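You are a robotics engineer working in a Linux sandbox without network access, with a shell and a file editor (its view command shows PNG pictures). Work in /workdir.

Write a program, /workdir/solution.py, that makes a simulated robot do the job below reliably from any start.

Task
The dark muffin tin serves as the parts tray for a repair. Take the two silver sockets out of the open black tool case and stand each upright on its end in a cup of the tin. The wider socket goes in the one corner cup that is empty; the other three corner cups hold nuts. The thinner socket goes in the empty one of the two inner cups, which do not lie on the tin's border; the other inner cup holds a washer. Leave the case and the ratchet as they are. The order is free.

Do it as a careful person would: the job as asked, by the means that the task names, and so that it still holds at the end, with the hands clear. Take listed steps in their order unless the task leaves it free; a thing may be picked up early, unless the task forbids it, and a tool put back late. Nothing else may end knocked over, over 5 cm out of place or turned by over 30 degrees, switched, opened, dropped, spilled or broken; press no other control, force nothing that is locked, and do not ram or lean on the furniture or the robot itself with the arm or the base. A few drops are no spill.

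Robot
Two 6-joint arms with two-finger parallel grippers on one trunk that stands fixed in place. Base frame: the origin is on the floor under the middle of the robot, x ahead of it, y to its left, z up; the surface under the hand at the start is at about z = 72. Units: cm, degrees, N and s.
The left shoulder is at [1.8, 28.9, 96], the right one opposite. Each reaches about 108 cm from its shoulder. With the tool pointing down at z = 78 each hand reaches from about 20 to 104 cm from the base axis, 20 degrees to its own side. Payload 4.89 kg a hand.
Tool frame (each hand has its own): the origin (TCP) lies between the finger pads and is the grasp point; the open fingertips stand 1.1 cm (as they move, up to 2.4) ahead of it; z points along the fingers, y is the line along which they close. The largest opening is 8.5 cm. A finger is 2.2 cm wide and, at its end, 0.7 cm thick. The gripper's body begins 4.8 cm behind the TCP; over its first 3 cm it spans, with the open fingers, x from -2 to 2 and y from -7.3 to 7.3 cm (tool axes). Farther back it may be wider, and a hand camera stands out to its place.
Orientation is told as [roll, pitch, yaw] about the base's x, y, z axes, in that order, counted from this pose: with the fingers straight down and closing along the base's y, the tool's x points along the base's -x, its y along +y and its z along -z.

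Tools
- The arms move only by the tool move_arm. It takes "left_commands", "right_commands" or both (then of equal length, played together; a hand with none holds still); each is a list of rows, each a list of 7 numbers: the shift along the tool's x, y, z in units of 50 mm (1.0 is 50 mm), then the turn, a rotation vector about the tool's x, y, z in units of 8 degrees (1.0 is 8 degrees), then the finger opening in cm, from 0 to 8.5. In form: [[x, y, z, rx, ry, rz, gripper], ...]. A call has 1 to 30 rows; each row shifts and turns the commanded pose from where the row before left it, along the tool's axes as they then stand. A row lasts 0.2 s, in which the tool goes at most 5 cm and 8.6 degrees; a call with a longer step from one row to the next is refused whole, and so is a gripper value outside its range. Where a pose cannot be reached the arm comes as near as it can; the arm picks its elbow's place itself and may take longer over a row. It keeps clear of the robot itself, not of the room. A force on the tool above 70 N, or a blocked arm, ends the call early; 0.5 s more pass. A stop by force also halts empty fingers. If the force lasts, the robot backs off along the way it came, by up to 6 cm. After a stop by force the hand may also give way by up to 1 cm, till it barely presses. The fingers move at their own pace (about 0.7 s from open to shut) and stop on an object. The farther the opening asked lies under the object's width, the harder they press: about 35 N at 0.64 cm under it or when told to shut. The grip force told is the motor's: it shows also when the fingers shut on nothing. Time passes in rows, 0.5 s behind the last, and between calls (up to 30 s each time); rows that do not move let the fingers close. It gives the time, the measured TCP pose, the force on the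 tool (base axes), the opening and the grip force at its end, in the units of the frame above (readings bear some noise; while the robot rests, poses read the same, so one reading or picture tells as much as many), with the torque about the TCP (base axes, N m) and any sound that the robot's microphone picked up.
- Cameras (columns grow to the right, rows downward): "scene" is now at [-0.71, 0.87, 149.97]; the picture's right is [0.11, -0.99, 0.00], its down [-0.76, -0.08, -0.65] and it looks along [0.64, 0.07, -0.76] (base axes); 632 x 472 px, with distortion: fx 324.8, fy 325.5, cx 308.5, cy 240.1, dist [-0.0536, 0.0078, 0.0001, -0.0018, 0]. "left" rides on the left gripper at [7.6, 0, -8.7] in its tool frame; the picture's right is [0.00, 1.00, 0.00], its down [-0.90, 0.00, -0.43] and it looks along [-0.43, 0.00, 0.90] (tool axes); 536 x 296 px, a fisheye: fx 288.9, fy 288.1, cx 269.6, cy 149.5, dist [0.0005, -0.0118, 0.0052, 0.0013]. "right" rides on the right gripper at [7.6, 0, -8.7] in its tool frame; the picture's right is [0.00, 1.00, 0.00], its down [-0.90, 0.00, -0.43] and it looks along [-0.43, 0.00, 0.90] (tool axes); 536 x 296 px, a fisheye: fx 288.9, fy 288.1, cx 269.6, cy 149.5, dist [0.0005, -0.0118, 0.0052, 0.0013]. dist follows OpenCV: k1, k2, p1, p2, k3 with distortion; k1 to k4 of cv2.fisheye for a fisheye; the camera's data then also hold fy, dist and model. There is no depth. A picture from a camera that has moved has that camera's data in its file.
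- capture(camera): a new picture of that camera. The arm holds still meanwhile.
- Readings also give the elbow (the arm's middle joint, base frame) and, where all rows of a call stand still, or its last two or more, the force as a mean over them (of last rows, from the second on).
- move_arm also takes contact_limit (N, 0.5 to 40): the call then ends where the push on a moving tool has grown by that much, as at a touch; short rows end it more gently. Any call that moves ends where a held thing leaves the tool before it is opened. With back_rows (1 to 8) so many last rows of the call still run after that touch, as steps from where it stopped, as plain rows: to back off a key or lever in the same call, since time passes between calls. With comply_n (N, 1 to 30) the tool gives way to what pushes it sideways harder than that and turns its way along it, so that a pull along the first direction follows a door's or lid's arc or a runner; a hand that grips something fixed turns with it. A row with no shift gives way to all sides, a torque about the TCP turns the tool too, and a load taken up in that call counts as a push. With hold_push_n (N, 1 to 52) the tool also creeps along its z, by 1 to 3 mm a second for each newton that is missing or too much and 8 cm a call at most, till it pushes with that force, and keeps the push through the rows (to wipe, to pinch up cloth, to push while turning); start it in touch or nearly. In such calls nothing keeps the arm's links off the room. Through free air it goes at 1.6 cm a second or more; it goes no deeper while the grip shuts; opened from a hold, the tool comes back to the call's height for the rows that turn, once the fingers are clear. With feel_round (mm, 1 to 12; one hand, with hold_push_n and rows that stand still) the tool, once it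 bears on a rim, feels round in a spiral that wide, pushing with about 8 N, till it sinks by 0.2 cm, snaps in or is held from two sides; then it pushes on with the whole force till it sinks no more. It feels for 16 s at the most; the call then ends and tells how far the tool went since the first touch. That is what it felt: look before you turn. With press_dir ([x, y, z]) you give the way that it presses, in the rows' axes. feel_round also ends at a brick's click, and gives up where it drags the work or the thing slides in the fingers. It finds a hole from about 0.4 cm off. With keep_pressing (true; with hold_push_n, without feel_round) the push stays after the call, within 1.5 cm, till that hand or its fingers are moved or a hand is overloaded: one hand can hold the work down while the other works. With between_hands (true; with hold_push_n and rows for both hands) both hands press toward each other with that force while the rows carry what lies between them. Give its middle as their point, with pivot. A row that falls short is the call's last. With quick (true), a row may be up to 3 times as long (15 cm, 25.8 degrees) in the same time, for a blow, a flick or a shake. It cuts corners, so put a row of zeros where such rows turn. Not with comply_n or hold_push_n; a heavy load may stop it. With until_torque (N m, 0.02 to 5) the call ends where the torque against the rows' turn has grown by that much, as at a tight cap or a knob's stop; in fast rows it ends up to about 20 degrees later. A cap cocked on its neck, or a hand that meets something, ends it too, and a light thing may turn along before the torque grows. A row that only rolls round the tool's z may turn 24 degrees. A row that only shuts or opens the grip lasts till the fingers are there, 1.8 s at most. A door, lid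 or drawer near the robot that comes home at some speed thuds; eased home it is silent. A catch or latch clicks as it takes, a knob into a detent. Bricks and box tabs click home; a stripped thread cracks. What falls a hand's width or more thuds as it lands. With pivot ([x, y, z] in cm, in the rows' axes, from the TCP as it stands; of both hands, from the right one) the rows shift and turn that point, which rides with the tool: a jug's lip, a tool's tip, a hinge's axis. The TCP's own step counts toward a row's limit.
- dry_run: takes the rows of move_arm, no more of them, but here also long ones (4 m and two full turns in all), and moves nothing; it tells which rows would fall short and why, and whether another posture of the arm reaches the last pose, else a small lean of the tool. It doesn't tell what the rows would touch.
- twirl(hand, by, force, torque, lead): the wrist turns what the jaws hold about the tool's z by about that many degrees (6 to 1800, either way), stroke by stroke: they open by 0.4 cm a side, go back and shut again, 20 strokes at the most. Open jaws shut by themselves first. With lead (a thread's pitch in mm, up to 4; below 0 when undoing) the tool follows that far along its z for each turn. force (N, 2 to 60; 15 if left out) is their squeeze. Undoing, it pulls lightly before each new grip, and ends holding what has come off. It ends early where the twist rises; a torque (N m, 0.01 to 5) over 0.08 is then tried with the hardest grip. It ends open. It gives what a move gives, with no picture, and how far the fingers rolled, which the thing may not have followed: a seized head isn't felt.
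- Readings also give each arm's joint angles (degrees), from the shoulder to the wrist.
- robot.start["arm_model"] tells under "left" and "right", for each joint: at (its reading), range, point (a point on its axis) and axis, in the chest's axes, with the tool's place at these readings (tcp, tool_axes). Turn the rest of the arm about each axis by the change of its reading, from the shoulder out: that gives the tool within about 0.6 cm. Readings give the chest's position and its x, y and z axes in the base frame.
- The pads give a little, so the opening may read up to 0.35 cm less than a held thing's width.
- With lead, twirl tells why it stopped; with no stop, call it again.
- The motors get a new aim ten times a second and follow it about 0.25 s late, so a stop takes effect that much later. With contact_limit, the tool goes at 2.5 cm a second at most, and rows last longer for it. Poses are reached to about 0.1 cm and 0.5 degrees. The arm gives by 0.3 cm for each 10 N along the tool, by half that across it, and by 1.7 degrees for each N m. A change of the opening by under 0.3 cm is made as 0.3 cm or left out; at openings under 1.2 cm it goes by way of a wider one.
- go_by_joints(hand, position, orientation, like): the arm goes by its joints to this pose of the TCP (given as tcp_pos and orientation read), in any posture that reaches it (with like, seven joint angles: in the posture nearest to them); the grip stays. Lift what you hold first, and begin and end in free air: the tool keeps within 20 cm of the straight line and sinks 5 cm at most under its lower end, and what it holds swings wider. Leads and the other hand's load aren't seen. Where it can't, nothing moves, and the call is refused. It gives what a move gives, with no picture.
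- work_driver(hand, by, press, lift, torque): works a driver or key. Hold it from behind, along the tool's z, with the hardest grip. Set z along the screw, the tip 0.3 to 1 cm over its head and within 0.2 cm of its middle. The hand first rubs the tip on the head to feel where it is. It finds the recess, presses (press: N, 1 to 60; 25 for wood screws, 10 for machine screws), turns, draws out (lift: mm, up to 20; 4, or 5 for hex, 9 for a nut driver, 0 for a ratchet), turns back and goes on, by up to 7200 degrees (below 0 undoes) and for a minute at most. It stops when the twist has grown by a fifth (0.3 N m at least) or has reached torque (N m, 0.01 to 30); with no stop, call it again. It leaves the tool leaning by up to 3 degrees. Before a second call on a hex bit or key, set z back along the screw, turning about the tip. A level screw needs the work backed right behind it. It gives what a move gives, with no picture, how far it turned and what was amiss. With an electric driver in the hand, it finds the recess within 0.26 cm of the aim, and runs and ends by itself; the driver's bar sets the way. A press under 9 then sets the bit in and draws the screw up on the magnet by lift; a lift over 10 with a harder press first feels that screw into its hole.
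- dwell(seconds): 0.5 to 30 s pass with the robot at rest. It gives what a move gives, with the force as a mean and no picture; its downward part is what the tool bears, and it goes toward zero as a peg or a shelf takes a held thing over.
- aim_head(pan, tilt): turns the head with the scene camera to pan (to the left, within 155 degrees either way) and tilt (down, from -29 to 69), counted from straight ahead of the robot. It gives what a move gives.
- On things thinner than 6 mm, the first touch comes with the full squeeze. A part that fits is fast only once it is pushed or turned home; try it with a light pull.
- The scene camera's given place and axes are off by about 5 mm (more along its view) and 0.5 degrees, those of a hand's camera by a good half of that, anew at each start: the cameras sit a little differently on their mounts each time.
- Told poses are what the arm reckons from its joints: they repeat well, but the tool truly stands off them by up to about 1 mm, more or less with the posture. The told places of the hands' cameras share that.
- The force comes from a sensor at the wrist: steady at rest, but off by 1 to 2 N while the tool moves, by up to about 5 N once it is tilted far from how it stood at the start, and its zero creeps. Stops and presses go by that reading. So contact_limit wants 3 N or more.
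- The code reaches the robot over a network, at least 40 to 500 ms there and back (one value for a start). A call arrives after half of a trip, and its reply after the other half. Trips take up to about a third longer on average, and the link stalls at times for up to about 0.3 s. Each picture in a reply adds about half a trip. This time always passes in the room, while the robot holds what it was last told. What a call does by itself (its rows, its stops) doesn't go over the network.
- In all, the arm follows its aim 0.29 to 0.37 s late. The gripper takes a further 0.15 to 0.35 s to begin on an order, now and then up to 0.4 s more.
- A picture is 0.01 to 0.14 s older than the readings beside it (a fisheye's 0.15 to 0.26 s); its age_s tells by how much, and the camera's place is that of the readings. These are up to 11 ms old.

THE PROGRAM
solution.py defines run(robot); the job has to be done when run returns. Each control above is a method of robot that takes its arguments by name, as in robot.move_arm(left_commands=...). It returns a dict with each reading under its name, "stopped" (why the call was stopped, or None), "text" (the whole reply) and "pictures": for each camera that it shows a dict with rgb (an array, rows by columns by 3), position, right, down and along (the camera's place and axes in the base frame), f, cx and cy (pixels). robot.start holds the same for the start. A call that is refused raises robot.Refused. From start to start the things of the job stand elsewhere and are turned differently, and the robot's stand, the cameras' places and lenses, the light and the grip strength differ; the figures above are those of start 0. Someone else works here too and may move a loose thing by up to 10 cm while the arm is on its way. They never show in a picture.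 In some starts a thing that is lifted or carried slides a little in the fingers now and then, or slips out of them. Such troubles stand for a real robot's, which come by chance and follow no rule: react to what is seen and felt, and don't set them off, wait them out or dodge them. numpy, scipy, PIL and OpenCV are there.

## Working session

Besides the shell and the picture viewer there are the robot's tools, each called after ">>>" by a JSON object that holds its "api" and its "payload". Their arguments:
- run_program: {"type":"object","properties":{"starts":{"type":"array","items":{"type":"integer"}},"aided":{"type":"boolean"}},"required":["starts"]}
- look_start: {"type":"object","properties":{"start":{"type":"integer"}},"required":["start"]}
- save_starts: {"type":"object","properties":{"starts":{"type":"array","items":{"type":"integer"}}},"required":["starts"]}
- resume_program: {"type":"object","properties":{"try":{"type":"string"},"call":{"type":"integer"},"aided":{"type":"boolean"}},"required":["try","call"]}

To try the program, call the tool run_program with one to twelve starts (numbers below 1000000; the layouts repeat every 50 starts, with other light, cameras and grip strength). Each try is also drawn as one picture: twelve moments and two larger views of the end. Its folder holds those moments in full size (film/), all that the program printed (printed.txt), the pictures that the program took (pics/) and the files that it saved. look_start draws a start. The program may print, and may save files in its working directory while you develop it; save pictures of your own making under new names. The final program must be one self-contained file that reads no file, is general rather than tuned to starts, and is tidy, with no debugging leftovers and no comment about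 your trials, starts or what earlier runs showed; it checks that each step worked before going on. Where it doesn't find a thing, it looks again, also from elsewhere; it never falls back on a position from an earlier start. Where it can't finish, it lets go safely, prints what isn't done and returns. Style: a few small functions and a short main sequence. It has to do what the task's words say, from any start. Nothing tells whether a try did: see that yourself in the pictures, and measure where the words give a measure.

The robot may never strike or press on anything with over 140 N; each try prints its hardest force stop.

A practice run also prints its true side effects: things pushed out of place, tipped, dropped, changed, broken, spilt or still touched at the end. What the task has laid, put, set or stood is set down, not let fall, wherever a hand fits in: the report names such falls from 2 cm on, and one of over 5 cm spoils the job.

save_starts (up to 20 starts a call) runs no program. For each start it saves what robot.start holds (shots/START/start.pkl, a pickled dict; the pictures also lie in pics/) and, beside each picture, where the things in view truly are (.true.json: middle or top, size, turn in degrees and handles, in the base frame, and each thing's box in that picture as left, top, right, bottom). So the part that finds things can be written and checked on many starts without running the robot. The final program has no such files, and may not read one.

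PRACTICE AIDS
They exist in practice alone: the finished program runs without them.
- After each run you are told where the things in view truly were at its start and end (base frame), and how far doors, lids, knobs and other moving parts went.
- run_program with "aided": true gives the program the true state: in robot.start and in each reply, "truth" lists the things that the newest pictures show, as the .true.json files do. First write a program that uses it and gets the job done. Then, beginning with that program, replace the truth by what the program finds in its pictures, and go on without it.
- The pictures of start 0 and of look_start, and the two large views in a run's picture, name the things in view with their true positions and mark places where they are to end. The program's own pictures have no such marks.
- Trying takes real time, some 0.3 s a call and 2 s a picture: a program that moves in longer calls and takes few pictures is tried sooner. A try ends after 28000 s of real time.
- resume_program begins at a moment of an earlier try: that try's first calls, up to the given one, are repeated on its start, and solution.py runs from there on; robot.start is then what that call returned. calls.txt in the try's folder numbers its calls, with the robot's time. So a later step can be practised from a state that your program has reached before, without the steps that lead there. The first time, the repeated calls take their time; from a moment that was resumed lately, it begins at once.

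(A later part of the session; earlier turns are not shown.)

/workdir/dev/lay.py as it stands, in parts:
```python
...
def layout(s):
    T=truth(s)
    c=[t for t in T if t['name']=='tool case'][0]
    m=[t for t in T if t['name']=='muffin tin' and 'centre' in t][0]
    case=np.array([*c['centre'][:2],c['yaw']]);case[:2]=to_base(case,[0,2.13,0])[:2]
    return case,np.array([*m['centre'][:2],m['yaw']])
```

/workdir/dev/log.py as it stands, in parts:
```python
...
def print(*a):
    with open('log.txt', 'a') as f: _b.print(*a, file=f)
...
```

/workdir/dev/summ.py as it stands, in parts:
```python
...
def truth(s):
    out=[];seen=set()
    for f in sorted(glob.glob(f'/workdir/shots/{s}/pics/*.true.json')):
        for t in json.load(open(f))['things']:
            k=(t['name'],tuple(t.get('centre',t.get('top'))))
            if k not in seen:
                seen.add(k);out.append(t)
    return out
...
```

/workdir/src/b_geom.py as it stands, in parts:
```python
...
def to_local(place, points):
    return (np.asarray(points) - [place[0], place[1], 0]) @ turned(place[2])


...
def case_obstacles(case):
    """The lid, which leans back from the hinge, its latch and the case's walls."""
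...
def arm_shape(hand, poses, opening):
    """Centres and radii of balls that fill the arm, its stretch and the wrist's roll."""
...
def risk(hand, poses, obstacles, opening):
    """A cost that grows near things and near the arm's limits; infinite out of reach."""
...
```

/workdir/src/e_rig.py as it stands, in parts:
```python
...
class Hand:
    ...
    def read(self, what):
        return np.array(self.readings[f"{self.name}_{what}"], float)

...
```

```bash
cd /workdir && ls && ls src dev runs && cat src/a_head.py src/b_geom.py
```

```text
dev
pics
runs
shots
solution.py
src
start0
dev:
a_head_old.py
aided.py
b_geom_old.py
base.py
feas.py
feas2.py
feas3.py
kin0.py
lay.py
log.py
m0.png
m10.png
m20.png
mont.py
plantest.py
rect.py
summ.py
summ2.py
v.png

runs:
003_start3
004_start15
004_start2
004_start32
005_start0
005_start11
005_start17
005_start24
005_start28
005_start4
006_start0
006_start14
006_start23
006_start27
006_start28
006_start9

src:
a_head.py
b_geom.py
c_plan.py
e_rig.py
"""Stand the two sockets from the tool case in their cups of the muffin tin.

Lengths are in cm and angles in degrees, in the base frame unless said otherwise.
A place is (x, y, yaw) on the table.  A pose is (x, y, z, pitch, yaw) of a TCP: the
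fingers always close level, and a positive pitch leans the wrist away from the camera.
"""
from collections import namedtuple
from itertools import product

import cv2
import numpy as np
from scipy import ndimage, optimize
from scipy.sparse.csgraph import dijkstra
from scipy.spatial.transform import Rotation

TABLE = 72.0
CASE_HALF, CASE_FLOOR, CASE_RIM = np.array([17.5, 12.0]), TABLE + 0.8, TABLE + 4.5
TIN_HALF, CUP_FLOOR, TIN_RIM = np.array([17.5, 13.25]), TABLE + 0.4, TABLE + 3.3
CUP_RADIUS, CUP_FLOOR_RADIUS = 3.5, 2.5
CUPS = np.array(list(product((-12.0, -4.0, 4.0, 12.0), (-8.3, 0.0, 8.3))))
CORNER_CUPS, INNER_CUPS = [0, 2, 9, 11], [4, 7]
RADIUS = {"wide": 1.25, "thin": 0.86}
LENGTH = 2.6
SIDES = {"left": 1, "right": -1}
HOVER = 6.5
BLOCKED = 40
CAMERA, CAMERA_ALONG = np.array([7.6, 0, -8.7]), np.array([-0.43, 0, 0.903])


# ---------------------------------------------------------------- geometry

def turned(yaw):
    cos, sin = np.cos(np.radians(yaw)), np.sin(np.radians(yaw))
    return np.array([[cos, -sin, 0], [sin, cos, 0], [0, 0, 1]])


def wrapped(angle):
    return (angle + 180) % 360 - 180


def norm(vectors):
    return np.sqrt(np.einsum("...i,...i", vectors, vectors))


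def at_height(xy, z):
    xy = np.asarray(xy, float)[..., :2]
    return np.concatenate([xy, np.full_like(xy[..., :1], z)], axis=-1)


def to_base(place, points):
    return np.asarray(points) @ turned(place[2]).T + [place[0], place[1], 0]


def to_local(place, points):
    return (np.asarray(points) - [place[0], place[1], 0]) @ turned(place[2])


def tool_axes(poses):
    """The tool's x, y and z axes at each pose, as the rows of a matrix."""
    pitch, yaw = np.radians(poses[..., 3]), np.radians(poses[..., 4])
    cp, sp, cy, sy = np.cos(pitch), np.sin(pitch), np.cos(yaw), np.sin(yaw)
    axes = [-cp * cy, -cp * sy, sp, -sy, cy, 0 * cy, -sp * cy, -sp * sy, -cp]
    return np.stack(axes, -1).reshape(*poses.shape[:-1], 3, 3)


def poses_at(point, spot, pitch, yaw):
    """The poses that bring a spot of the tool's frame to a point; all four broadcast."""
    poses = np.stack(np.broadcast_arrays(*np.moveaxis(point, -1, 0), pitch, yaw), -1) * 1.0
    poses[..., :3] -= np.einsum("...i,...ij->...j", spot, tool_axes(poses))
    return poses


def raised(poses, by):
    return poses + [0, 0, by, 0, 0]


# ---------------------------------------------------------------- obstacles
# An obstacle is a function that gives the distance of points from it.

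def box(place, centre, half, lean=0):
    axes = turned(place[2]) @ Rotation.from_euler("x", -lean, degrees=True).as_matrix()
    centre = to_base(place, centre)
    return lambda points: norm(np.maximum(np.abs((points - centre) @ axes) - half, 0))


def case_obstacles(case):
    """The lid, which leans back from the hinge, its latch and the case's walls."""
    def walls(points):
        local = np.abs(to_local(case, points))
        beside = np.abs((local[..., :2] - CASE_HALF + 0.3).max(-1)) - 0.3
        return np.hypot(np.maximum(beside, 0), np.maximum(local[..., 2] - CASE_RIM, 0))

    return [box(case, (0, 15.3, TABLE + 16.3), (18, 1.8, 12.5), 10),
            box(case, (11.5, 17.6, TABLE + 29.2), (3.2, 1.2, 1.7), 10), walls]


def tin_obstacle(tin):
    slab = box(tin, (0, 0, TABLE), (*TIN_HALF, TIN_RIM - TABLE))
    slope = (CUP_RADIUS - CUP_FLOOR_RADIUS) / (TIN_RIM - CUP_FLOOR)

    def distance(points):
        x, y, z = np.moveaxis(np.abs(to_local(tin, points)), -1, 0)
        off_axis = np.hypot(np.abs(x - 8) - 4, np.minimum(y, np.abs(y - 8.3)))
        room = CUP_RADIUS - slope * np.maximum(TIN_RIM - z, 0) - off_axis
        return np.hypot(slab(points), np.maximum(room, 0))

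    return distance


# ---------------------------------------------------------------- the arm's reach and room

def arm_heading(hand, poses):
    """The bearing (radians) of the upright plane in which the arm bends."""
    wrist = poses[..., :3] - 24.2 * tool_axes(poses)[..., 2, :]
    dx, dy = wrist[..., 0] - 6, wrist[..., 1] - 42 * SIDES[hand]
    return np.arctan2(dy, dx) + SIDES[hand] * np.arcsin(13.4 / np.maximum(np.hypot(dx, dy), 14))


def unwound(hand, poses):
    """The same poses with the yaw counted the way round that the wrist can turn."""
    heading = np.degrees(arm_heading(hand, poses))
    return np.concatenate([poses[..., :4], (heading + wrapped(poses[..., 4] - heading))[..., None]], -1)


def hand_balls(opening):
    """Balls (x, y, z, radius) in the tool's frame that fill the gripper and its camera."""
    half = opening / 2
    finger = [(0.7, half + 0.4, 1.9, 0.45), (-0.7, half + 0.4, 1.9, 0.45), (0.6, half + 0.6, 0, 0.6),
              (-0.6, half + 0.6, 0, 0.6), (0, half + 1.9, -2.8, 1.5), (0, 5.2, -6.3, 1.8)]
    return np.array([(x, side * y, z, radius) for x, y, z, radius in finger for side in (-1, 1)]
                    + [(0, 0, -5, 2.3), (*CAMERA, 2.5)])


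def arm_shape(hand, poses, opening):
    """Centres and radii of balls that fill the arm, its stretch and the wrist's roll."""
    side, up = SIDES[hand], np.array([0.0, 0.0, 1.0])
    shoulder = np.array([6.0, 42.0 * side, 96.0])
    axes, heading = tool_axes(poses), arm_heading(hand, poses)
    ahead = np.stack([np.cos(heading), np.sin(heading), 0 * heading], -1)
    out, along = side * np.cross(up, ahead), axes[:, 2]
    link = np.cross(along, side * out)
    link /= norm(link)[:, None]
    wrist = poses[:, :3] - 24.2 * along
    knuckle = wrist - 10 * link
    span = knuckle + 13.4 * out - shoulder
    stretch = norm(span)
    rise = np.arcsin(span[:, 2] / stretch) + np.arccos(
        np.clip((stretch ** 2 + 42.5 ** 2 - 39.2 ** 2) / (2 * 42.5 * stretch), -1, 1))
    elbow = shoulder + 42.5 * (np.cos(rise)[:, None] * ahead + np.sin(rise)[:, None] * up)
    links = [(elbow - 14 * out, elbow, 6.0, 3), (elbow - 0.7 * out, knuckle + 12.7 * out, 4.0, 14),
             (knuckle + 14.7 * out, knuckle, 4.2, 5), (knuckle - link, wrist + link, 4.2, 4),
             (wrist - 2 * along, wrist + 14 * along, 4.2, 6)]
    balls = hand_balls(opening)
    centres = np.concatenate([np.linspace(a, b, count, axis=1) for a, b, _, count in links]
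                             + [poses[:, None, :3] + balls[:, :3] @ axes], 1)
    radii = np.concatenate([[radius] * count for *_, radius, count in links] + [balls[:, 3]])
    return centres, radii, stretch, np.degrees(np.arccos(np.clip(-(axes[:, 0] * link).sum(-1), -1, 1)))


def risk(hand, poses, obstacles, opening):
    """A cost that grows near things and near the arm's limits; infinite out of reach."""
    centres, radii, stretch, roll = arm_shape(hand, poses.reshape(-1, 5), opening)
    within = (stretch > 25) & (stretch < 81.55) & (roll < 171)
    centres, margins = centres[within], 0.12 + 0.17 * radii
    costs = np.full(within.shape, np.inf)
    costs[within] = 2 * np.exp((stretch[within] - 81.5) / 0.7) + 0.3 * (roll[within] / 171) ** 8
    for distance in [centres[..., 2] - TABLE + 0.5] + [obstacle(centres) for obstacle in obstacles]:
        costs[within] += 12 * np.exp(((radii - distance) / margins).max(-1))
    return costs.reshape(poses.shape[:-1])


def steps_between(start, end, step):
    """Poses up to the end that lie at most step cm and twice as many degrees apart."""
    count = max(norm((end - start)[:3]), norm((end - start)[3:]) / 2) / step
    return np.linspace(start, end, int(np.ceil(max(count, 1))) + 1)[1:]


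def leg_costs(hand, legs, obstacles, opening):
    """The summed risk along each straight leg; infinite where it would run into something."""
    samples = [steps_between(start, end, 2) for start, end in legs]
    costs = risk(hand, np.vstack(samples), obstacles, opening)
    costs[costs > BLOCKED] = np.inf
    return np.add.reduceat(costs, np.cumsum([0] + [len(poses) for poses in samples[:-1]]))


def plan_route(hand, start, goal, obstacles, opening):
    """The corner poses of a short, low-risk way through a road map, or None."""
    ends = unwound(hand, np.array([start, goal]))
    straight = risk(hand, np.vstack([ends[0], steps_between(*ends, 1)]), obstacles, opening)
    if straight.max() < min(max(straight[0], straight[-1]) + 0.5, BLOCKED):
        return ends[1:]
    rng = np.random.default_rng(0)
    share = rng.uniform(-0.2, 1.2, (900, 1)).clip(0, 1)
    nodes = ends[0] + share * (ends[1] - ends[0]) + rng.normal(size=(900, 5)) * [11, 9, 0, 10, 15]
    nodes[:, 2] = TABLE + rng.uniform(11, 42, 900)
    nodes = np.vstack([raised(ends, by) for by in (6, 14, 27)] + [nodes])
    nodes = np.vstack([ends, nodes[risk(hand, nodes, obstacles, opening) < 2][:260]])
    lengths = norm((nodes[:, None] - nodes) * [1, 1, 1, 0.2, 0.1])
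    linked = lengths.argsort(1).argsort(1) < 16
    linked[:2] = True
    a, b = np.nonzero(np.triu(linked | linked.T, 1))
    weights = np.full(lengths.shape, np.inf)
    weights[a, b] = 3 + lengths[a, b] + 2 * leg_costs(hand, zip(nodes[a], nodes[b]), obstacles, opening)
    following = dijkstra(weights, directed=False, indices=1, return_predecessors=True)[1]
    way = [following[0]]
    while way[-1] > 1:
        way.append(following[way[-1]])
    return nodes[way] if way[-1] == 1 else None


def plan_look(hand, point, poses, obstacles, opening):
    """Of the poses, the best from which to see a socket's top at a point, and its cost.

    The polished top is only bright where it mirrors neither the lid nor the arm.
    """
    axes = tool_axes(poses)
    sight = poses[:, :3] + CAMERA @ axes - point
    off_axis = np.degrees(np.arccos(np.clip(-(sight * (CAMERA_ALONG @ axes)).sum(-1) / norm(sight), -1, 1)))
    slant = np.degrees(np.arccos(sight[:, 2] / norm(sight)))
    rays = point + np.concatenate([np.linspace(0.2, 0.75, 8)[:, None] * sight[:, None],
                                   np.linspace(0.2, 2.2, 20)[:, None] * sight[:, None] * [-1, -1, 1]], 1)
    centres, radii = arm_shape(hand, poses, opening)[:2]
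    gaps = [(norm(rays[:, :, None] - centres[:, None]) - radii).min(-1)] + [o(rays) for o in obstacles]
    costs = (risk(hand, poses, obstacles, opening) + 4 * np.clip(2 - np.min(gaps, (0, 2)), 0, 2)
             + (off_axis / 22) ** 8 + (slant / 28) ** 4 + norm(sight) / 20)
    return poses[costs.argmin()], costs.min()
```

```bash
cd /workdir && cat src/c_plan.py src/e_rig.py dev/log.py dev/aided.py dev/lay.py dev/rect.py dev/summ.py dev/mont.py
```

```text
# ---------------------------------------------------------------- choosing a grasp

Socket = namedtuple("Socket", "name centre axis")
Socket.__doc__ = "A socket's middle, and the yaw of its axis if it lies, None if it stands."
Transfer = namedtuple("Transfer", "cost hand pick put spot target")

YAWS = np.arange(-180.0, 180, 5)


def pick_opening(name):
    return 2 * RADIUS[name] + 1.4


def release_opening(name):
    return 2 * RADIUS[name] + 0.5


def down_in_tool(pitch):
    return np.stack([-np.sin(np.radians(pitch)), 0 * pitch, np.cos(np.radians(pitch))], -1)


def standing_grasps():
    """Pitch, the socket's middle in the tool's frame and cost of each way to hold it."""
    pitch = np.concatenate([np.arange(-30.0, 61, 5), [50, 55, 60]])
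    by_tips = np.arange(len(pitch)) >= len(pitch) - 3
    spot = np.where(by_tips[:, None], [0.5, 0, 1.9], [0, 0, 1.5]) + 0.6 * down_in_tool(pitch)
    return pitch, spot, ((pitch - 12) / 28) ** 2 + 3 * by_tips


def approaches(hand, point, spots, pitches, yaws, obstacles, opening):
    """By grasp and yaw, the risk of coming straight down on a point, and the pose."""
    poses = unwound(hand, poses_at(point, spots[:, None], pitches[:, None], yaws))
    costs = risk(hand, poses, obstacles, opening)
    hopeful = costs < BLOCKED
    costs[hopeful] += risk(hand, raised(poses[hopeful], HOVER), obstacles, opening) / 2
    costs[~hopeful] = np.inf
    return costs, poses


def best_transfer(hand, picks, puts, spots, grasp_costs, target):
    """The cheapest grasp with the yaws to take the socket and to set it down."""
    twist = np.abs(picks[1][:, :, None, 4] - puts[1][:, None, :, 4])
    costs = picks[0][:, :, None] + puts[0][:, None, :] + grasp_costs[:, None, None] + twist / 300
    grasp, pick, put = np.unravel_index(costs.argmin(), costs.shape)
    return Transfer(costs.min(), hand, picks[1][grasp, pick], puts[1][grasp, put], spots[grasp], target)


def plan_transfer(socket, cup, rests, obstacles):
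    """The best next move: into the cup, or else to a rest from where a better grasp can."""
    pitch, spot, own = standing_grasps()
    into_cup = own + (pitch / 25) ** 4
    wide, narrow = pick_opening(socket.name), release_opening(socket.name)
    picks = {hand: approaches(hand, socket.centre, spot, pitch, YAWS, obstacles, wide) for hand in SIDES}
    puts = {hand: approaches(hand, cup, spot, pitch, YAWS, obstacles, narrow) for hand in SIDES}
    options = [best_transfer(hand, picks[hand], puts[hand], spot, into_cup, cup) for hand in SIDES]
    regrasp = 4
    for rest in rests if min(option.cost for option in options) > regrasp else []:
        there = {hand: approaches(hand, rest, spot, pitch, YAWS[::2], obstacles, wide) for hand in SIDES}
        onward = min(best_transfer(hand, there[hand], puts[hand], spot, into_cup, cup).cost for hand in SIDES)
        options += [best_transfer(hand, picks[hand], there[hand], spot, own + regrasp + onward, rest) for hand in SIDES]
    return min(options, key=lambda option: option.cost)


# ---------------------------------------------------------------- moving

class Setback(Exception):
    """A step did not work out; the things have to be looked at anew."""


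class Hand:
    """One arm with its gripper and camera."""

    def __init__(self, robot, name):
        self.robot, self.name = robot, name
        self.readings = robot.start
        self.opening = min(self.read("finger_gap"), 8.5)

    def read(self, what):
        return np.array(self.readings[f"{self.name}_{what}"], float)

    @property
    def pose(self):
        return unwound(self.name, np.append(self.read("tcp_pos"), self.read("orientation")[1:]))

    def send(self, rows, **options):
        """Play the rows; gives why they were stopped, or None."""
        for first in range(0, len(rows), 30):
            commands = [[*map(float, row), float(self.opening)] for row in rows[first:first + 30]]
            self.readings = self.robot.move_arm(**{f"{self.name}_commands": commands}, **options)
            if self.readings["stopped"]:
                break
        return self.readings["stopped"]

    def follow(self, corners, step=3.5, **options):
        """Go in straight lines through the poses; gives why it was stopped, or None."""
        corners = np.vstack([self.pose, unwound(self.name, np.array(corners))])
        poses = np.vstack([steps_between(a, b, step) for a, b in zip(corners, corners[1:])])
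        lean = Rotation.from_euler("xyz", self.read("orientation"), degrees=True)
        position, axes, rows = corners[0, :3], lean.apply(np.diag([-1.0, 1.0, -1.0])), []
        for pose, next_axes in zip(poses, tool_axes(poses)):
            turn = Rotation.from_matrix(axes @ next_axes.T).as_rotvec(degrees=True)
            rows.append([*axes @ (pose[:3] - position) / 5, *turn / 8])
            position, axes = pose[:3], next_axes
        return self.send(rows + [[0] * 6] * 2, **options)

    def travel(self, goal, obstacles):
        way = plan_route(self.name, self.pose, goal, obstacles, max(self.opening, 3.5))
        if way is None:
            raise Setback(f"no free way for the {self.name} hand")
        stopped = self.follow(way)
        if stopped or norm((self.pose - goal)[:3]) > 1.5:
            raise Setback(f"the {self.name} hand did not arrive ({stopped})")

    def grip(self, opening):
        self.opening = opening
        self.send([[0] * 6])
        return self.read("finger_gap")


import pickle as _pickle, time as _time
np.set_printoptions(precision=2, suppress=True, linewidth=170)
import builtins as _b
def print(*a):
    with open('log.txt', 'a') as f: _b.print(*a, file=f)
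class Logged:
    def __init__(s, robot):
        s.r = robot; s.start = robot.start; s.Refused = robot.Refused; s.n = 0; s.now = dict(robot.start); s.truth = {}; s.tag = ''
        s.note(robot.start)
    def note(s, rep):
        for t in rep.get('truth') or []:
            if 'centre' not in t or t['name'] in ('nut', 'tool case lid'): continue
            k = t['name']
            if k == 'socket': k = 'wide' if min(t['size']) > 2.1 else 'thin'
            old = s.truth.get(k)
            if old and (np.abs(np.subtract(old['centre'], t['centre'])).max() > 0.15 or abs(old.get('tilt', 0) - t.get('tilt', 0)) > 2):
                print('      TRUTH', k, t['centre'], t.get('yaw'), 'tilt', t.get('tilt'))
            s.truth[k] = t
    def move_arm(s, **kw):
        rep = s.r.move_arm(**kw); s.now.update(rep)
        h = 'left' if 'left_commands' in kw else 'right'
        extra = [l for l in rep['text'].split('\n') if not l.startswith(('t:', 'left_', 'right_', 'chest', 'head pan', 'left joints allow', 'right joints allow'))]
        print('   ', rep['t'], h[0], len(kw[h + '_commands']), rep[h + '_tcp_pos'], rep[h + '_orientation'], 'F', rep[h + '_force'], 'gap', rep[h + '_finger_gap'], rep[h + '_grip_force'], [e[:150] for e in extra] or '')
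        s.note(rep)
        return rep
    def capture(s, camera):
        rep = s.r.capture(camera=camera); s.note(rep)
        d = dict(pic=rep['pictures'][camera], truth=rep.get('truth'), known=dict(s.truth), now={k: v for k, v in s.now.items() if k not in ('pictures', 'truth', 'arm_model', 'text')}, cam=camera, tag=s.tag)
        _pickle.dump(d, open(f'cap_{s.n:03d}_{camera}_{s.tag}.pkl', 'wb')); print('    cap', s.n, camera, s.tag); s.n += 1
        return rep
    def __getattr__(s, k):
        return getattr(s.r, k)

def run(robot):
    robot = Logged(robot)
    hands = {n: Hand(robot, n) for n in SIDES}
    def cap(c, tag):
        robot.tag = tag; robot.capture(c)
    SURV = {'left': [72, 17, 116, 8, 0], 'right': [68, -25, 116, 8, 0]}
    robot.aim_head(pan=0, tilt=45)
    for n, h in hands.items():
        p = h.pose; p[2] = 116
        h.follow([p, SURV[n]])
    for c in ('scene', 'left', 'right'): cap(c, 'survey')
    def look(h, c, pose, obs, tag):
        near = pose + np.array([[*o, 0, 0] for o in product(range(-10, 11, 2), range(-10, 11, 2), (7, 10, 14))])
        q, cost = plan_look(h.name, c + [0, 0, 1.3], near, obs, h.opening); print('look', q - pose, cost)
        h.travel(q, obs); cap(h.name, tag)
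    def resurvey(obs):
        for n in sorted(hands, key=lambda n: -hands[n].pose[0]):
            hands[n].travel(np.array(SURV[n], float), obs); hands[n].grip(8.5)
        for c in ('scene', 'left', 'right'): cap(c, 'survey')
    def world():
        T = robot.truth
        case = np.array([*T['tool case']['centre'][:2], T['tool case']['yaw']]); case[:2] = to_base(case, [0, 2.13, 0])[:2]
        tin = np.array([*T['muffin tin']['centre'][:2], T['muffin tin']['yaw']])
        rat = np.array([*T['ratchet']['centre'][:2], T['ratchet']['yaw']])
        return case, tin, case_obstacles(case) + [tin_obstacle(tin), box(rat, (0, 0, 74.4), (10, 1.7, 1.6))]
    for name, loc, cupl in (('wide', (13.1, 6), (-12, -8.3)), ('thin', (-5.9, 6), (-4, 0))):
        for k in range(4):
          try:
            case, tin, obs = world()
            t = robot.truth.get(name)
            c = np.array(t['centre']) if t else to_base(case, [*loc, 74.1])
            if t and (20 < t['tilt'] < 160 or c[2] < 70): print('LYING', t); break
            rests = to_base(case, at_height(list(product(np.linspace(-13.5, 13.5, 9), (-8, -4, 0, 4))), 74.1))
            o = robot.truth.get('thin' if name == 'wide' else 'wide')
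            if o: obs = obs + [box([*o['centre'][:2], 0], (0, 0, 74.1), (1, 1, 1.3))]
            rests = rests[np.min([o(rests) for o in obs], 0) > 2.4]
            cup = to_base(tin, [*cupl, 73.7])
            p = plan_transfer(Socket(name, c, None), cup, rests, obs)
            print(name, p)
            h = hands[p.hand]; other = hands['left' if p.hand == 'right' else 'right']
            other.travel(np.array([42, 55 * SIDES[other.name], 114, 0, 0.]), obs)
            h.opening = pick_opening(name)
            look(h, c, p.pick, obs, 'look' + name)
            h.travel(raised(p.pick, HOVER), obs)
            c2 = np.array(robot.truth[name]['centre'])
            if norm(c2 - c) > 1: raise Setback('moved')
            pick = p.pick + [*(c2 - c), 0, 0]
            if h.follow([pick], step=0.5, contact_limit=6):
                h.follow([raised(pick, HOVER)]); raise Setback('touch')
            if h.grip(2 * RADIUS[name] - 0.7) < 2 * RADIUS[name] - 0.45:
                h.follow([raised(pick, HOVER)]); raise Setback('missed')
            h.follow([raised(pick, HOVER)], step=1)
            h.travel(raised(p.put, HOVER), obs); cap(h.name, 'over' + name)
            put = p.put
            if h.read("finger_gap") < 2 * RADIUS[name] - 0.45: raise Setback('lost')
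            if p.target is cup:
                put = put + [*(to_base(world()[1], [*cupl, 73.7]) - cup), 0, 0]
            h.follow([raised(put, HOVER), raised(put, 3.5)], step=1.5)
            h.follow([raised(put, 0.6)], step=0.5, contact_limit=4) or h.follow([raised(put, -0.4)], step=0.15, contact_limit=3)
            print('put error', h.pose - put)
            h.grip(release_opening(name))
            h.follow([raised(put, HOVER)], step=1.5); look(h, p.target, put, obs, 'after' + name)
            if p.target is cup: break
          except Setback as e:
            print('SETBACK', e); cap(h.name, 'setback'); resurvey(obs)
    resurvey(obs)
import sys,time;sys.path.insert(0,'/workdir/dev')
from summ import *
exec(''.join(open(f).read() for f in sorted(glob.glob('/workdir/src/*.py'))))
np.set_printoptions(precision=2,suppress=True,linewidth=170)
def layout(s):
    T=truth(s)
    c=[t for t in T if t['name']=='tool case'][0]
    m=[t for t in T if t['name']=='muffin tin' and 'centre' in t][0]
    case=np.array([*c['centre'][:2],c['yaw']]);case[:2]=to_base(case,[0,2.13,0])[:2]
    return case,np.array([*m['centre'][:2],m['yaw']])
import sys;sys.path.insert(0,'/workdir/dev')
from mont import *
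def project(v,P):
    d=np.asarray(P,float)-v['position'];x=d@v['right'];y=d@v['down'];z=d@v['along'];k=v['dist']
    if v['model']=='fisheye':
        r=np.hypot(x,y)+1e-9;t=np.arctan2(r,z);s=t*(1+k[0]*t**2+k[1]*t**4+k[2]*t**6+k[3]*t**8)/r;a=x*s;b=y*s
    else:
        x=x/z;y=y/z;r=x*x+y*y;s=1+k[0]*r+k[1]*r*r+k[4]*r**3
        a=x*s+2*k[2]*x*y+k[3]*(r+2*x*x);b=y*s+k[2]*(r+2*y*y)+2*k[3]*x*y
    return np.stack([v['f']*a+v['cx'],v['fy']*b+v['cy']],-1)
def top(v,c,z,half,res):
    g=np.arange(-half,half,res);X,Y=np.meshgrid(c[0]+g,c[1]-g)
    uv=project(v,np.stack([X,Y,0*X+z],-1)).astype(np.float32)
    return cv2.remap(v['rgb'],uv[...,0],uv[...,1],cv2.INTER_CUBIC)
if __name__=='__main__':
    ims=[]
    for f,c,z,h,rs in(('008_t12',(71.7,-17),75.3,5,(3,3.5)),('008_t12',(71.7,-17),72.4,5,(2,2.5)),('009_t7',(71.7,-17),75.3,5,(3,3.5)),('015_s1',(89.6,14.4),75.4,2.5,(.5,.85)),('013_s15',(89.2,-4.6),75.4,2.5,(.8,1.25)),('001_b',(83.5,8.7),76.5,25,(12,17.5))):
        v=pickle.load(open(f'runs/003_start3/cap_{f}.pkl','rb'))['pic']
        im=(255*(top(v,c,z,h,h/250)/255.)**.6).astype(np.uint8)
        for r in rs:
            for a in np.arange(0,6.28,np.pi/12):cv2.circle(im,(int(250+r*250/h*np.cos(a)),int(250+r*250/h*np.sin(a))),1,(255,0,0),-1)
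        ims.append(im)
    mont(ims,3,'dev/v.png')
import json,pickle,sys,glob,numpy as np
def truth(s):
    out=[];seen=set()
    for f in sorted(glob.glob(f'/workdir/shots/{s}/pics/*.true.json')):
        for t in json.load(open(f))['things']:
            k=(t['name'],tuple(t.get('centre',t.get('top'))))
            if k not in seen:
                seen.add(k);out.append(t)
    return out
if __name__=='__main__':
  for s in map(int,sys.argv[1:]):
    d=pickle.load(open(f'shots/{s}/start.pkl','rb'))
    print('==',s,d['left_tcp_pos'],d['right_tcp_pos'],d['head pan, tilt'],d['chest position'],d['left_orientation'])
    for t in truth(s):
        if t['name'] in('nut','washer'):continue
        print('  ',t['name'],t.get('centre',t.get('top')),t.get('size'),t.get('yaw'),t.get('tilt'),t.get('foot_top_z',''),t.get('now',''),t.get('pivot',''))
import sys,pickle,glob,numpy as np,cv2
def mont(ims,cols,path,labels=None):
    h=max(i.shape[0] for i in ims);w=max(i.shape[1] for i in ims)
    rows=(len(ims)+cols-1)//cols
    W=np.zeros((rows*h,cols*w,3),np.uint8)
    for k,i in enumerate(ims):
        if i.ndim==2:i=np.dstack([i]*3)
        W[k//cols*h:k//cols*h+i.shape[0],k%cols*w:k%cols*w+i.shape[1]]=np.clip(i,0,255)
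        if labels:cv2.putText(W,str(labels[k]),(k%cols*w+3,k//cols*h+13),0,0.45,(0,255,0),1)
    cv2.imwrite(path,W[...,::-1])
if __name__=='__main__':
    fs=sys.argv[2:]
    mont([pickle.load(open(f,'rb'))['pic']['rgb'] if f.endswith('pkl') else cv2.imread(f)[...,::-1] for f in fs],int(sys.argv[1]),'/workdir/dev/v.png',[f.split('/')[-1] for f in fs])
```

```bash
cd /workdir && ls runs/006_start27 && cat runs/006_start27/log.txt | cut -c1-260 | tail -40; python3 dev/mont.py 3 runs/006_start27/cap_00[0-2]* runs/006_start9/cap_00[0-2]* runs/005_start24/cap_00[0-2]*
```

```text
calls.txt
cap_000_scene_survey.pkl
cap_001_left_survey.pkl
cap_002_right_survey.pkl
cap_003_left_lookwide.pkl
cap_004_left_overwide.pkl
cap_005_left_afterwide.pkl
cap_006_left_lookthin.pkl
cap_007_left_overthin.pkl
cap_008_left_afterthin.pkl
cap_009_scene_survey.pkl
cap_010_left_survey.pkl
cap_011_right_survey.pkl
film
film.png
log.txt
pics
printed.txt
solution.py
      TRUTH paper stack [127.0, 12.0, 73.5] -94.0 tilt 0
      TRUTH paper stack [127.0, 12.0, 72.5] -87.0 tilt 0
      TRUTH pen [126.8, 8.0, 74.5] -90.0 tilt 0
      TRUTH pen [126.8, 4.4, 74.5] -82.0 tilt 0
    71.2 l 1 [87.48, 15.49, 76.09] [0.2, 24.9, 60.1] F [-0.6, -0.1, 1.0] gap 1.68 19.1 
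      TRUTH paper stack [127.0, 12.0, 73.5] -94.0 tilt 0
      TRUTH paper stack [127.0, 12.0, 72.5] -87.0 tilt 0
      TRUTH pen [126.8, 8.0, 74.5] -90.0 tilt 0
      TRUTH pen [126.8, 4.4, 74.5] -82.0 tilt 0
    73.8 l 9 [87.39, 15.39, 82.58] [-0.2, 25.0, 60.0] F [-0.4, -0.4, -0.3] gap 1.68 19.0 
      TRUTH thin [87.0, 14.8, 80.6] -173.0 tilt 1
      TRUTH paper stack [127.0, 12.0, 73.5] -94.0 tilt 0
      TRUTH pen [126.8, 8.0, 74.5] -90.0 tilt 0
      TRUTH paper stack [127.0, 12.0, 72.5] -87.0 tilt 0
      TRUTH pen [126.8, 4.4, 74.5] -82.0 tilt 0
    81.5 l 30 [61.68, -3.97, 102.92] [0.2, 24.8, -100.0] F [1.7, -0.1, -0.1] gap 1.68 19.1 
      TRUTH thin [61.8, -3.2, 100.9] 27.0 tilt 0
    85.3 l 15 [74.52, -20.38, 82.12] [-0.3, 25.1, -145.1] F [1.1, -0.3, 0.1] gap 1.68 18.8 
      TRUTH thin [75.1, -19.9, 80.1] -18.0 tilt 1
    cap 7 left overthin
    87.3 l 5 [74.48, -20.36, 79.22] [0.1, 24.8, -144.9] F [1.8, -0.4, 0.0] gap 1.68 18.7 ['the left forearm leant on something, up to 14 N']
      TRUTH thin [75.1, -19.9, 77.2] -18.0 tilt 0
      TRUTH tool case [80.4, 22.4, 74.2] -173.0 tilt 0
    89.7 l 8 [74.47, -20.32, 76.18] [0.4, 25.2, -144.8] F [1.2, 0.1, -0.1] gap 1.68 19.0 ['the left forearm leant on something, up to 7 N']
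      TRUTH thin [75.1, -19.9, 74.2] -18.0 tilt 0
    91.8 l 9 [74.51, -20.45, 75.69] [-0.3, 25.1, -145.1] F [1.0, 0.3, 0.9] gap 1.68 18.7 ["stopped in row 7 (left hand): the force on the tool changed by as much as was asked; the commanded pose now lies on the row's line, as far along as th"]
      TRUTH thin [75.1, -20.0, 73.7] -18.0 tilt 1
put error [ 0.03 -0.09  0.03  0.1  -0.1 ]
    93.3 l 1 [74.5, -20.43, 75.7] [-0.3, 25.1, -145.1] F [1.0, 0.1, -0.2] gap 2.2 0.0 
    95.5 l 7 [74.53, -20.3, 82.16] [0.1, 24.8, -145.4] F [1.4, 0.0, -0.6] gap 2.2 0.0 
look [-6. -2.  7.  0.  0.] 1.0276621457894977
    97.2 l 4 [68.4, -22.45, 82.67] [0.0, 25.2, -144.6] F [1.6, 0.0, -0.5] gap 2.2 0.1 
    cap 8 left afterthin
    104.4 l 25 [72.16, 17.05, 115.89] [-0.2, 8.0, -0.4] F [0.3, -0.6, -0.2] gap 2.2 0.1 
    106.5 l 1 [72.16, 17.03, 115.89] [-0.1, 8.0, 0.0] F [0.4, -0.7, -0.3] gap 8.53 0.2 
    110.1 r 14 [67.91, -24.96, 115.97] [-0.1, 7.9, -0.1] F [0.1, 0.1, 1.1] gap 8.53 0.2 
    111.1 r 1 [67.9, -24.96, 115.98] [0.0, 7.9, -0.1] F [-0.1, 0.1, 0.9] gap 8.53 0.1 
    cap 9 scene survey
    cap 10 left survey
    cap 11 right survey
```

View /workdir/dev/v.png

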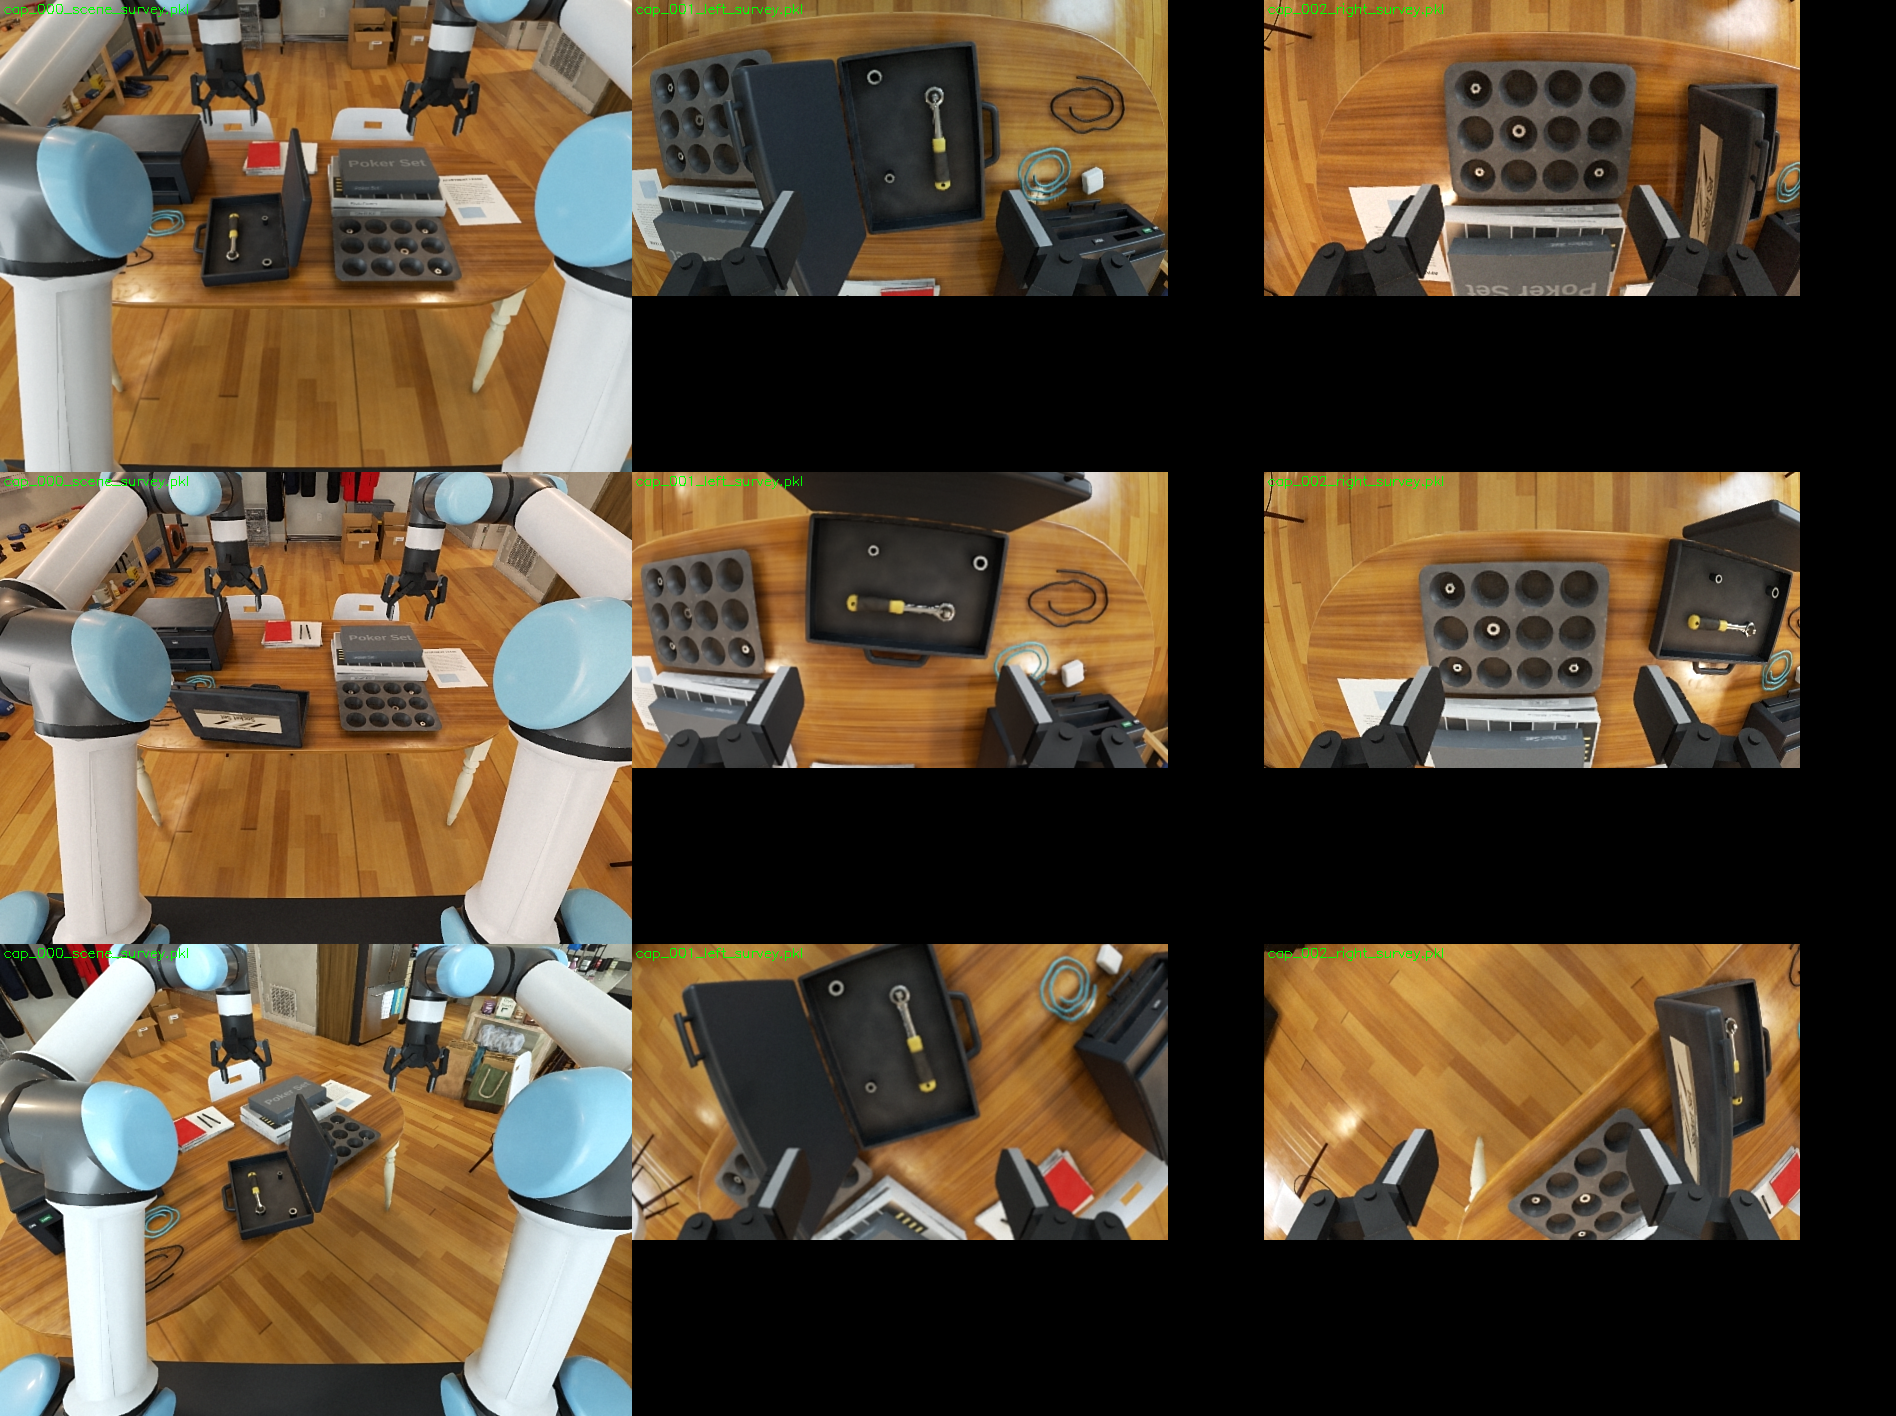

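```bash
cd /workdir && cat > dev/t1.py <<'E'
exec(open('dev/lay.py').read())
d=pickle.load(open('runs/006_start27/cap_007_left_overthin.pkl','rb'))
print({k:v for k,v in d['now'].items() if k.startswith('left')})
case,tin=layout(27);print(case,tin)
obs=case_obstacles(case)
for z in (82.1,79.2,76.2):
    p=np.array([[74.5,-20.36,z,25,-145]])
    c,r,s,roll=arm_shape('left',p,1.7)
    print(z,s,roll,risk('left',p,obs,2.2))
    for o in obs[:2]:
        g=o(c[0])-r;i=g.argmin();print('  ',i,c[0,i],to_local(case,c[0,i]),g[i])
    print(c[0,2],c[0,3],c[0,16])
for t in truth(27):
    if 'case' in t['name']:print(t)
E
python3 dev/t1.py; grep -v TRUTH runs/006_start28/log.txt | grep -B3 -A3 leant | cut -c1-220; ls runs/006_start27/film
```

```text
{'left_tcp_pos': [74.52, -20.38, 82.12], 'left_orientation': [-0.3, 25.1, -145.1], 'left_force': [1.1, -0.3, 0.1], 'left_ft_torque': [0.06, 0.11, 0.05], 'left_finger_gap': 1.68, 'left_grip_force': 18.8, 'left_joint angles': [40.2, 75.4, 0.0, 20.2, 102.2, 114.3, -106.3], 'left_elbow': [36.99, 14.91, 106.72], 'left_mean force': [1.36, -0.46, -0.03], "left joints allow a turn about the tool's z of": [60.0, -280.0]}
[  80.46   20.19 -173.  ] [ 75. -24. -90.]
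82.1 [80.31] [106.32] [0.91]
   14 [ 62.13  -6.25 103.49] [ 21.41  24.01 103.49] 2.6721359537584153
   17 [ 68.01  -8.59 102.85] [ 15.87  27.04 102.85] 3.851229987200427
[ 37.37  15.54 107.04] [ 36.92  15.01 107.04] [ 66.72 -10.12 102.85]
79.2 [80.11] [106.32] [1.48]
   14 [ 62.16  -6.28 100.88] [ 21.38  24.04 100.88] 1.8955235501187957
   17 [68.01 -8.59 99.95] [15.87 27.04 99.95] 4.197117903488393
[ 37.57  15.38 106.05] [ 37.12  14.85 106.05] [ 66.72 -10.12  99.95]
76.2 [80.02] [106.32] [1.17]
   13 [59.94 -4.4  98.74] [23.36 21.9  98.74] 2.0914481732089074
   17 [68.01 -8.59 96.95] [15.87 27.04 96.95] 4.753819026749622
[ 37.8   15.19 104.73] [ 37.35  14.65 104.73] [ 66.72 -10.12  96.95]
{'name': 'tool case', 'centre': [80.2, 22.3, 74.2], 'size': [35.0, 28.3, 4.5], 'yaw': -173.0, 'tilt': 0, 'foot_top_z': [72.0, 76.5], 'box': [178, 143, 374, 314]}
{'name': 'tool case lid', 'centre': [82.3, 5.0, 88.3], 'handles': [[71.3, 1.2, 101.9]], 'moves': 'turns', 'axis': [0.99, 0.12, 0.0], 'pivot': [82.0, 8.3, 76.7], 'now': 100.0, 'shut_open': [0.0, 100.0], 'box': [33, 173, 236, 407]}
00_0s.png
01_8s.png
02_16s.png
03_35s.png
04_47s.png
05_52s.png
06_66s.png
07_71s.png
08_87s.png
09_104s.png
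10_110s.png
11_112s.png
```

```bash
cd /workdir && grep -h "leant" runs/00*/log.txt runs/00*/printed.txt | cut -c1-250; grep -l leant runs/00*/*.txt
```

```text
    24.9 l 16 [100.34, 8.2, 75.58] [0.4, 50.0, -149.5] F [-2.1, 0.0, 0.2] gap 3.88 0.0 ['the left forearm leant on something, up to 7 N']
    87.3 l 5 [74.48, -20.36, 79.22] [0.1, 24.8, -144.9] F [1.8, -0.4, 0.0] gap 1.68 18.7 ['the left forearm leant on something, up to 14 N']
    89.7 l 8 [74.47, -20.32, 76.18] [0.4, 25.2, -144.8] F [1.2, 0.1, -0.1] gap 1.68 19.0 ['the left forearm leant on something, up to 7 N']
runs/005_start28/log.txt
runs/006_start27/log.txt
```

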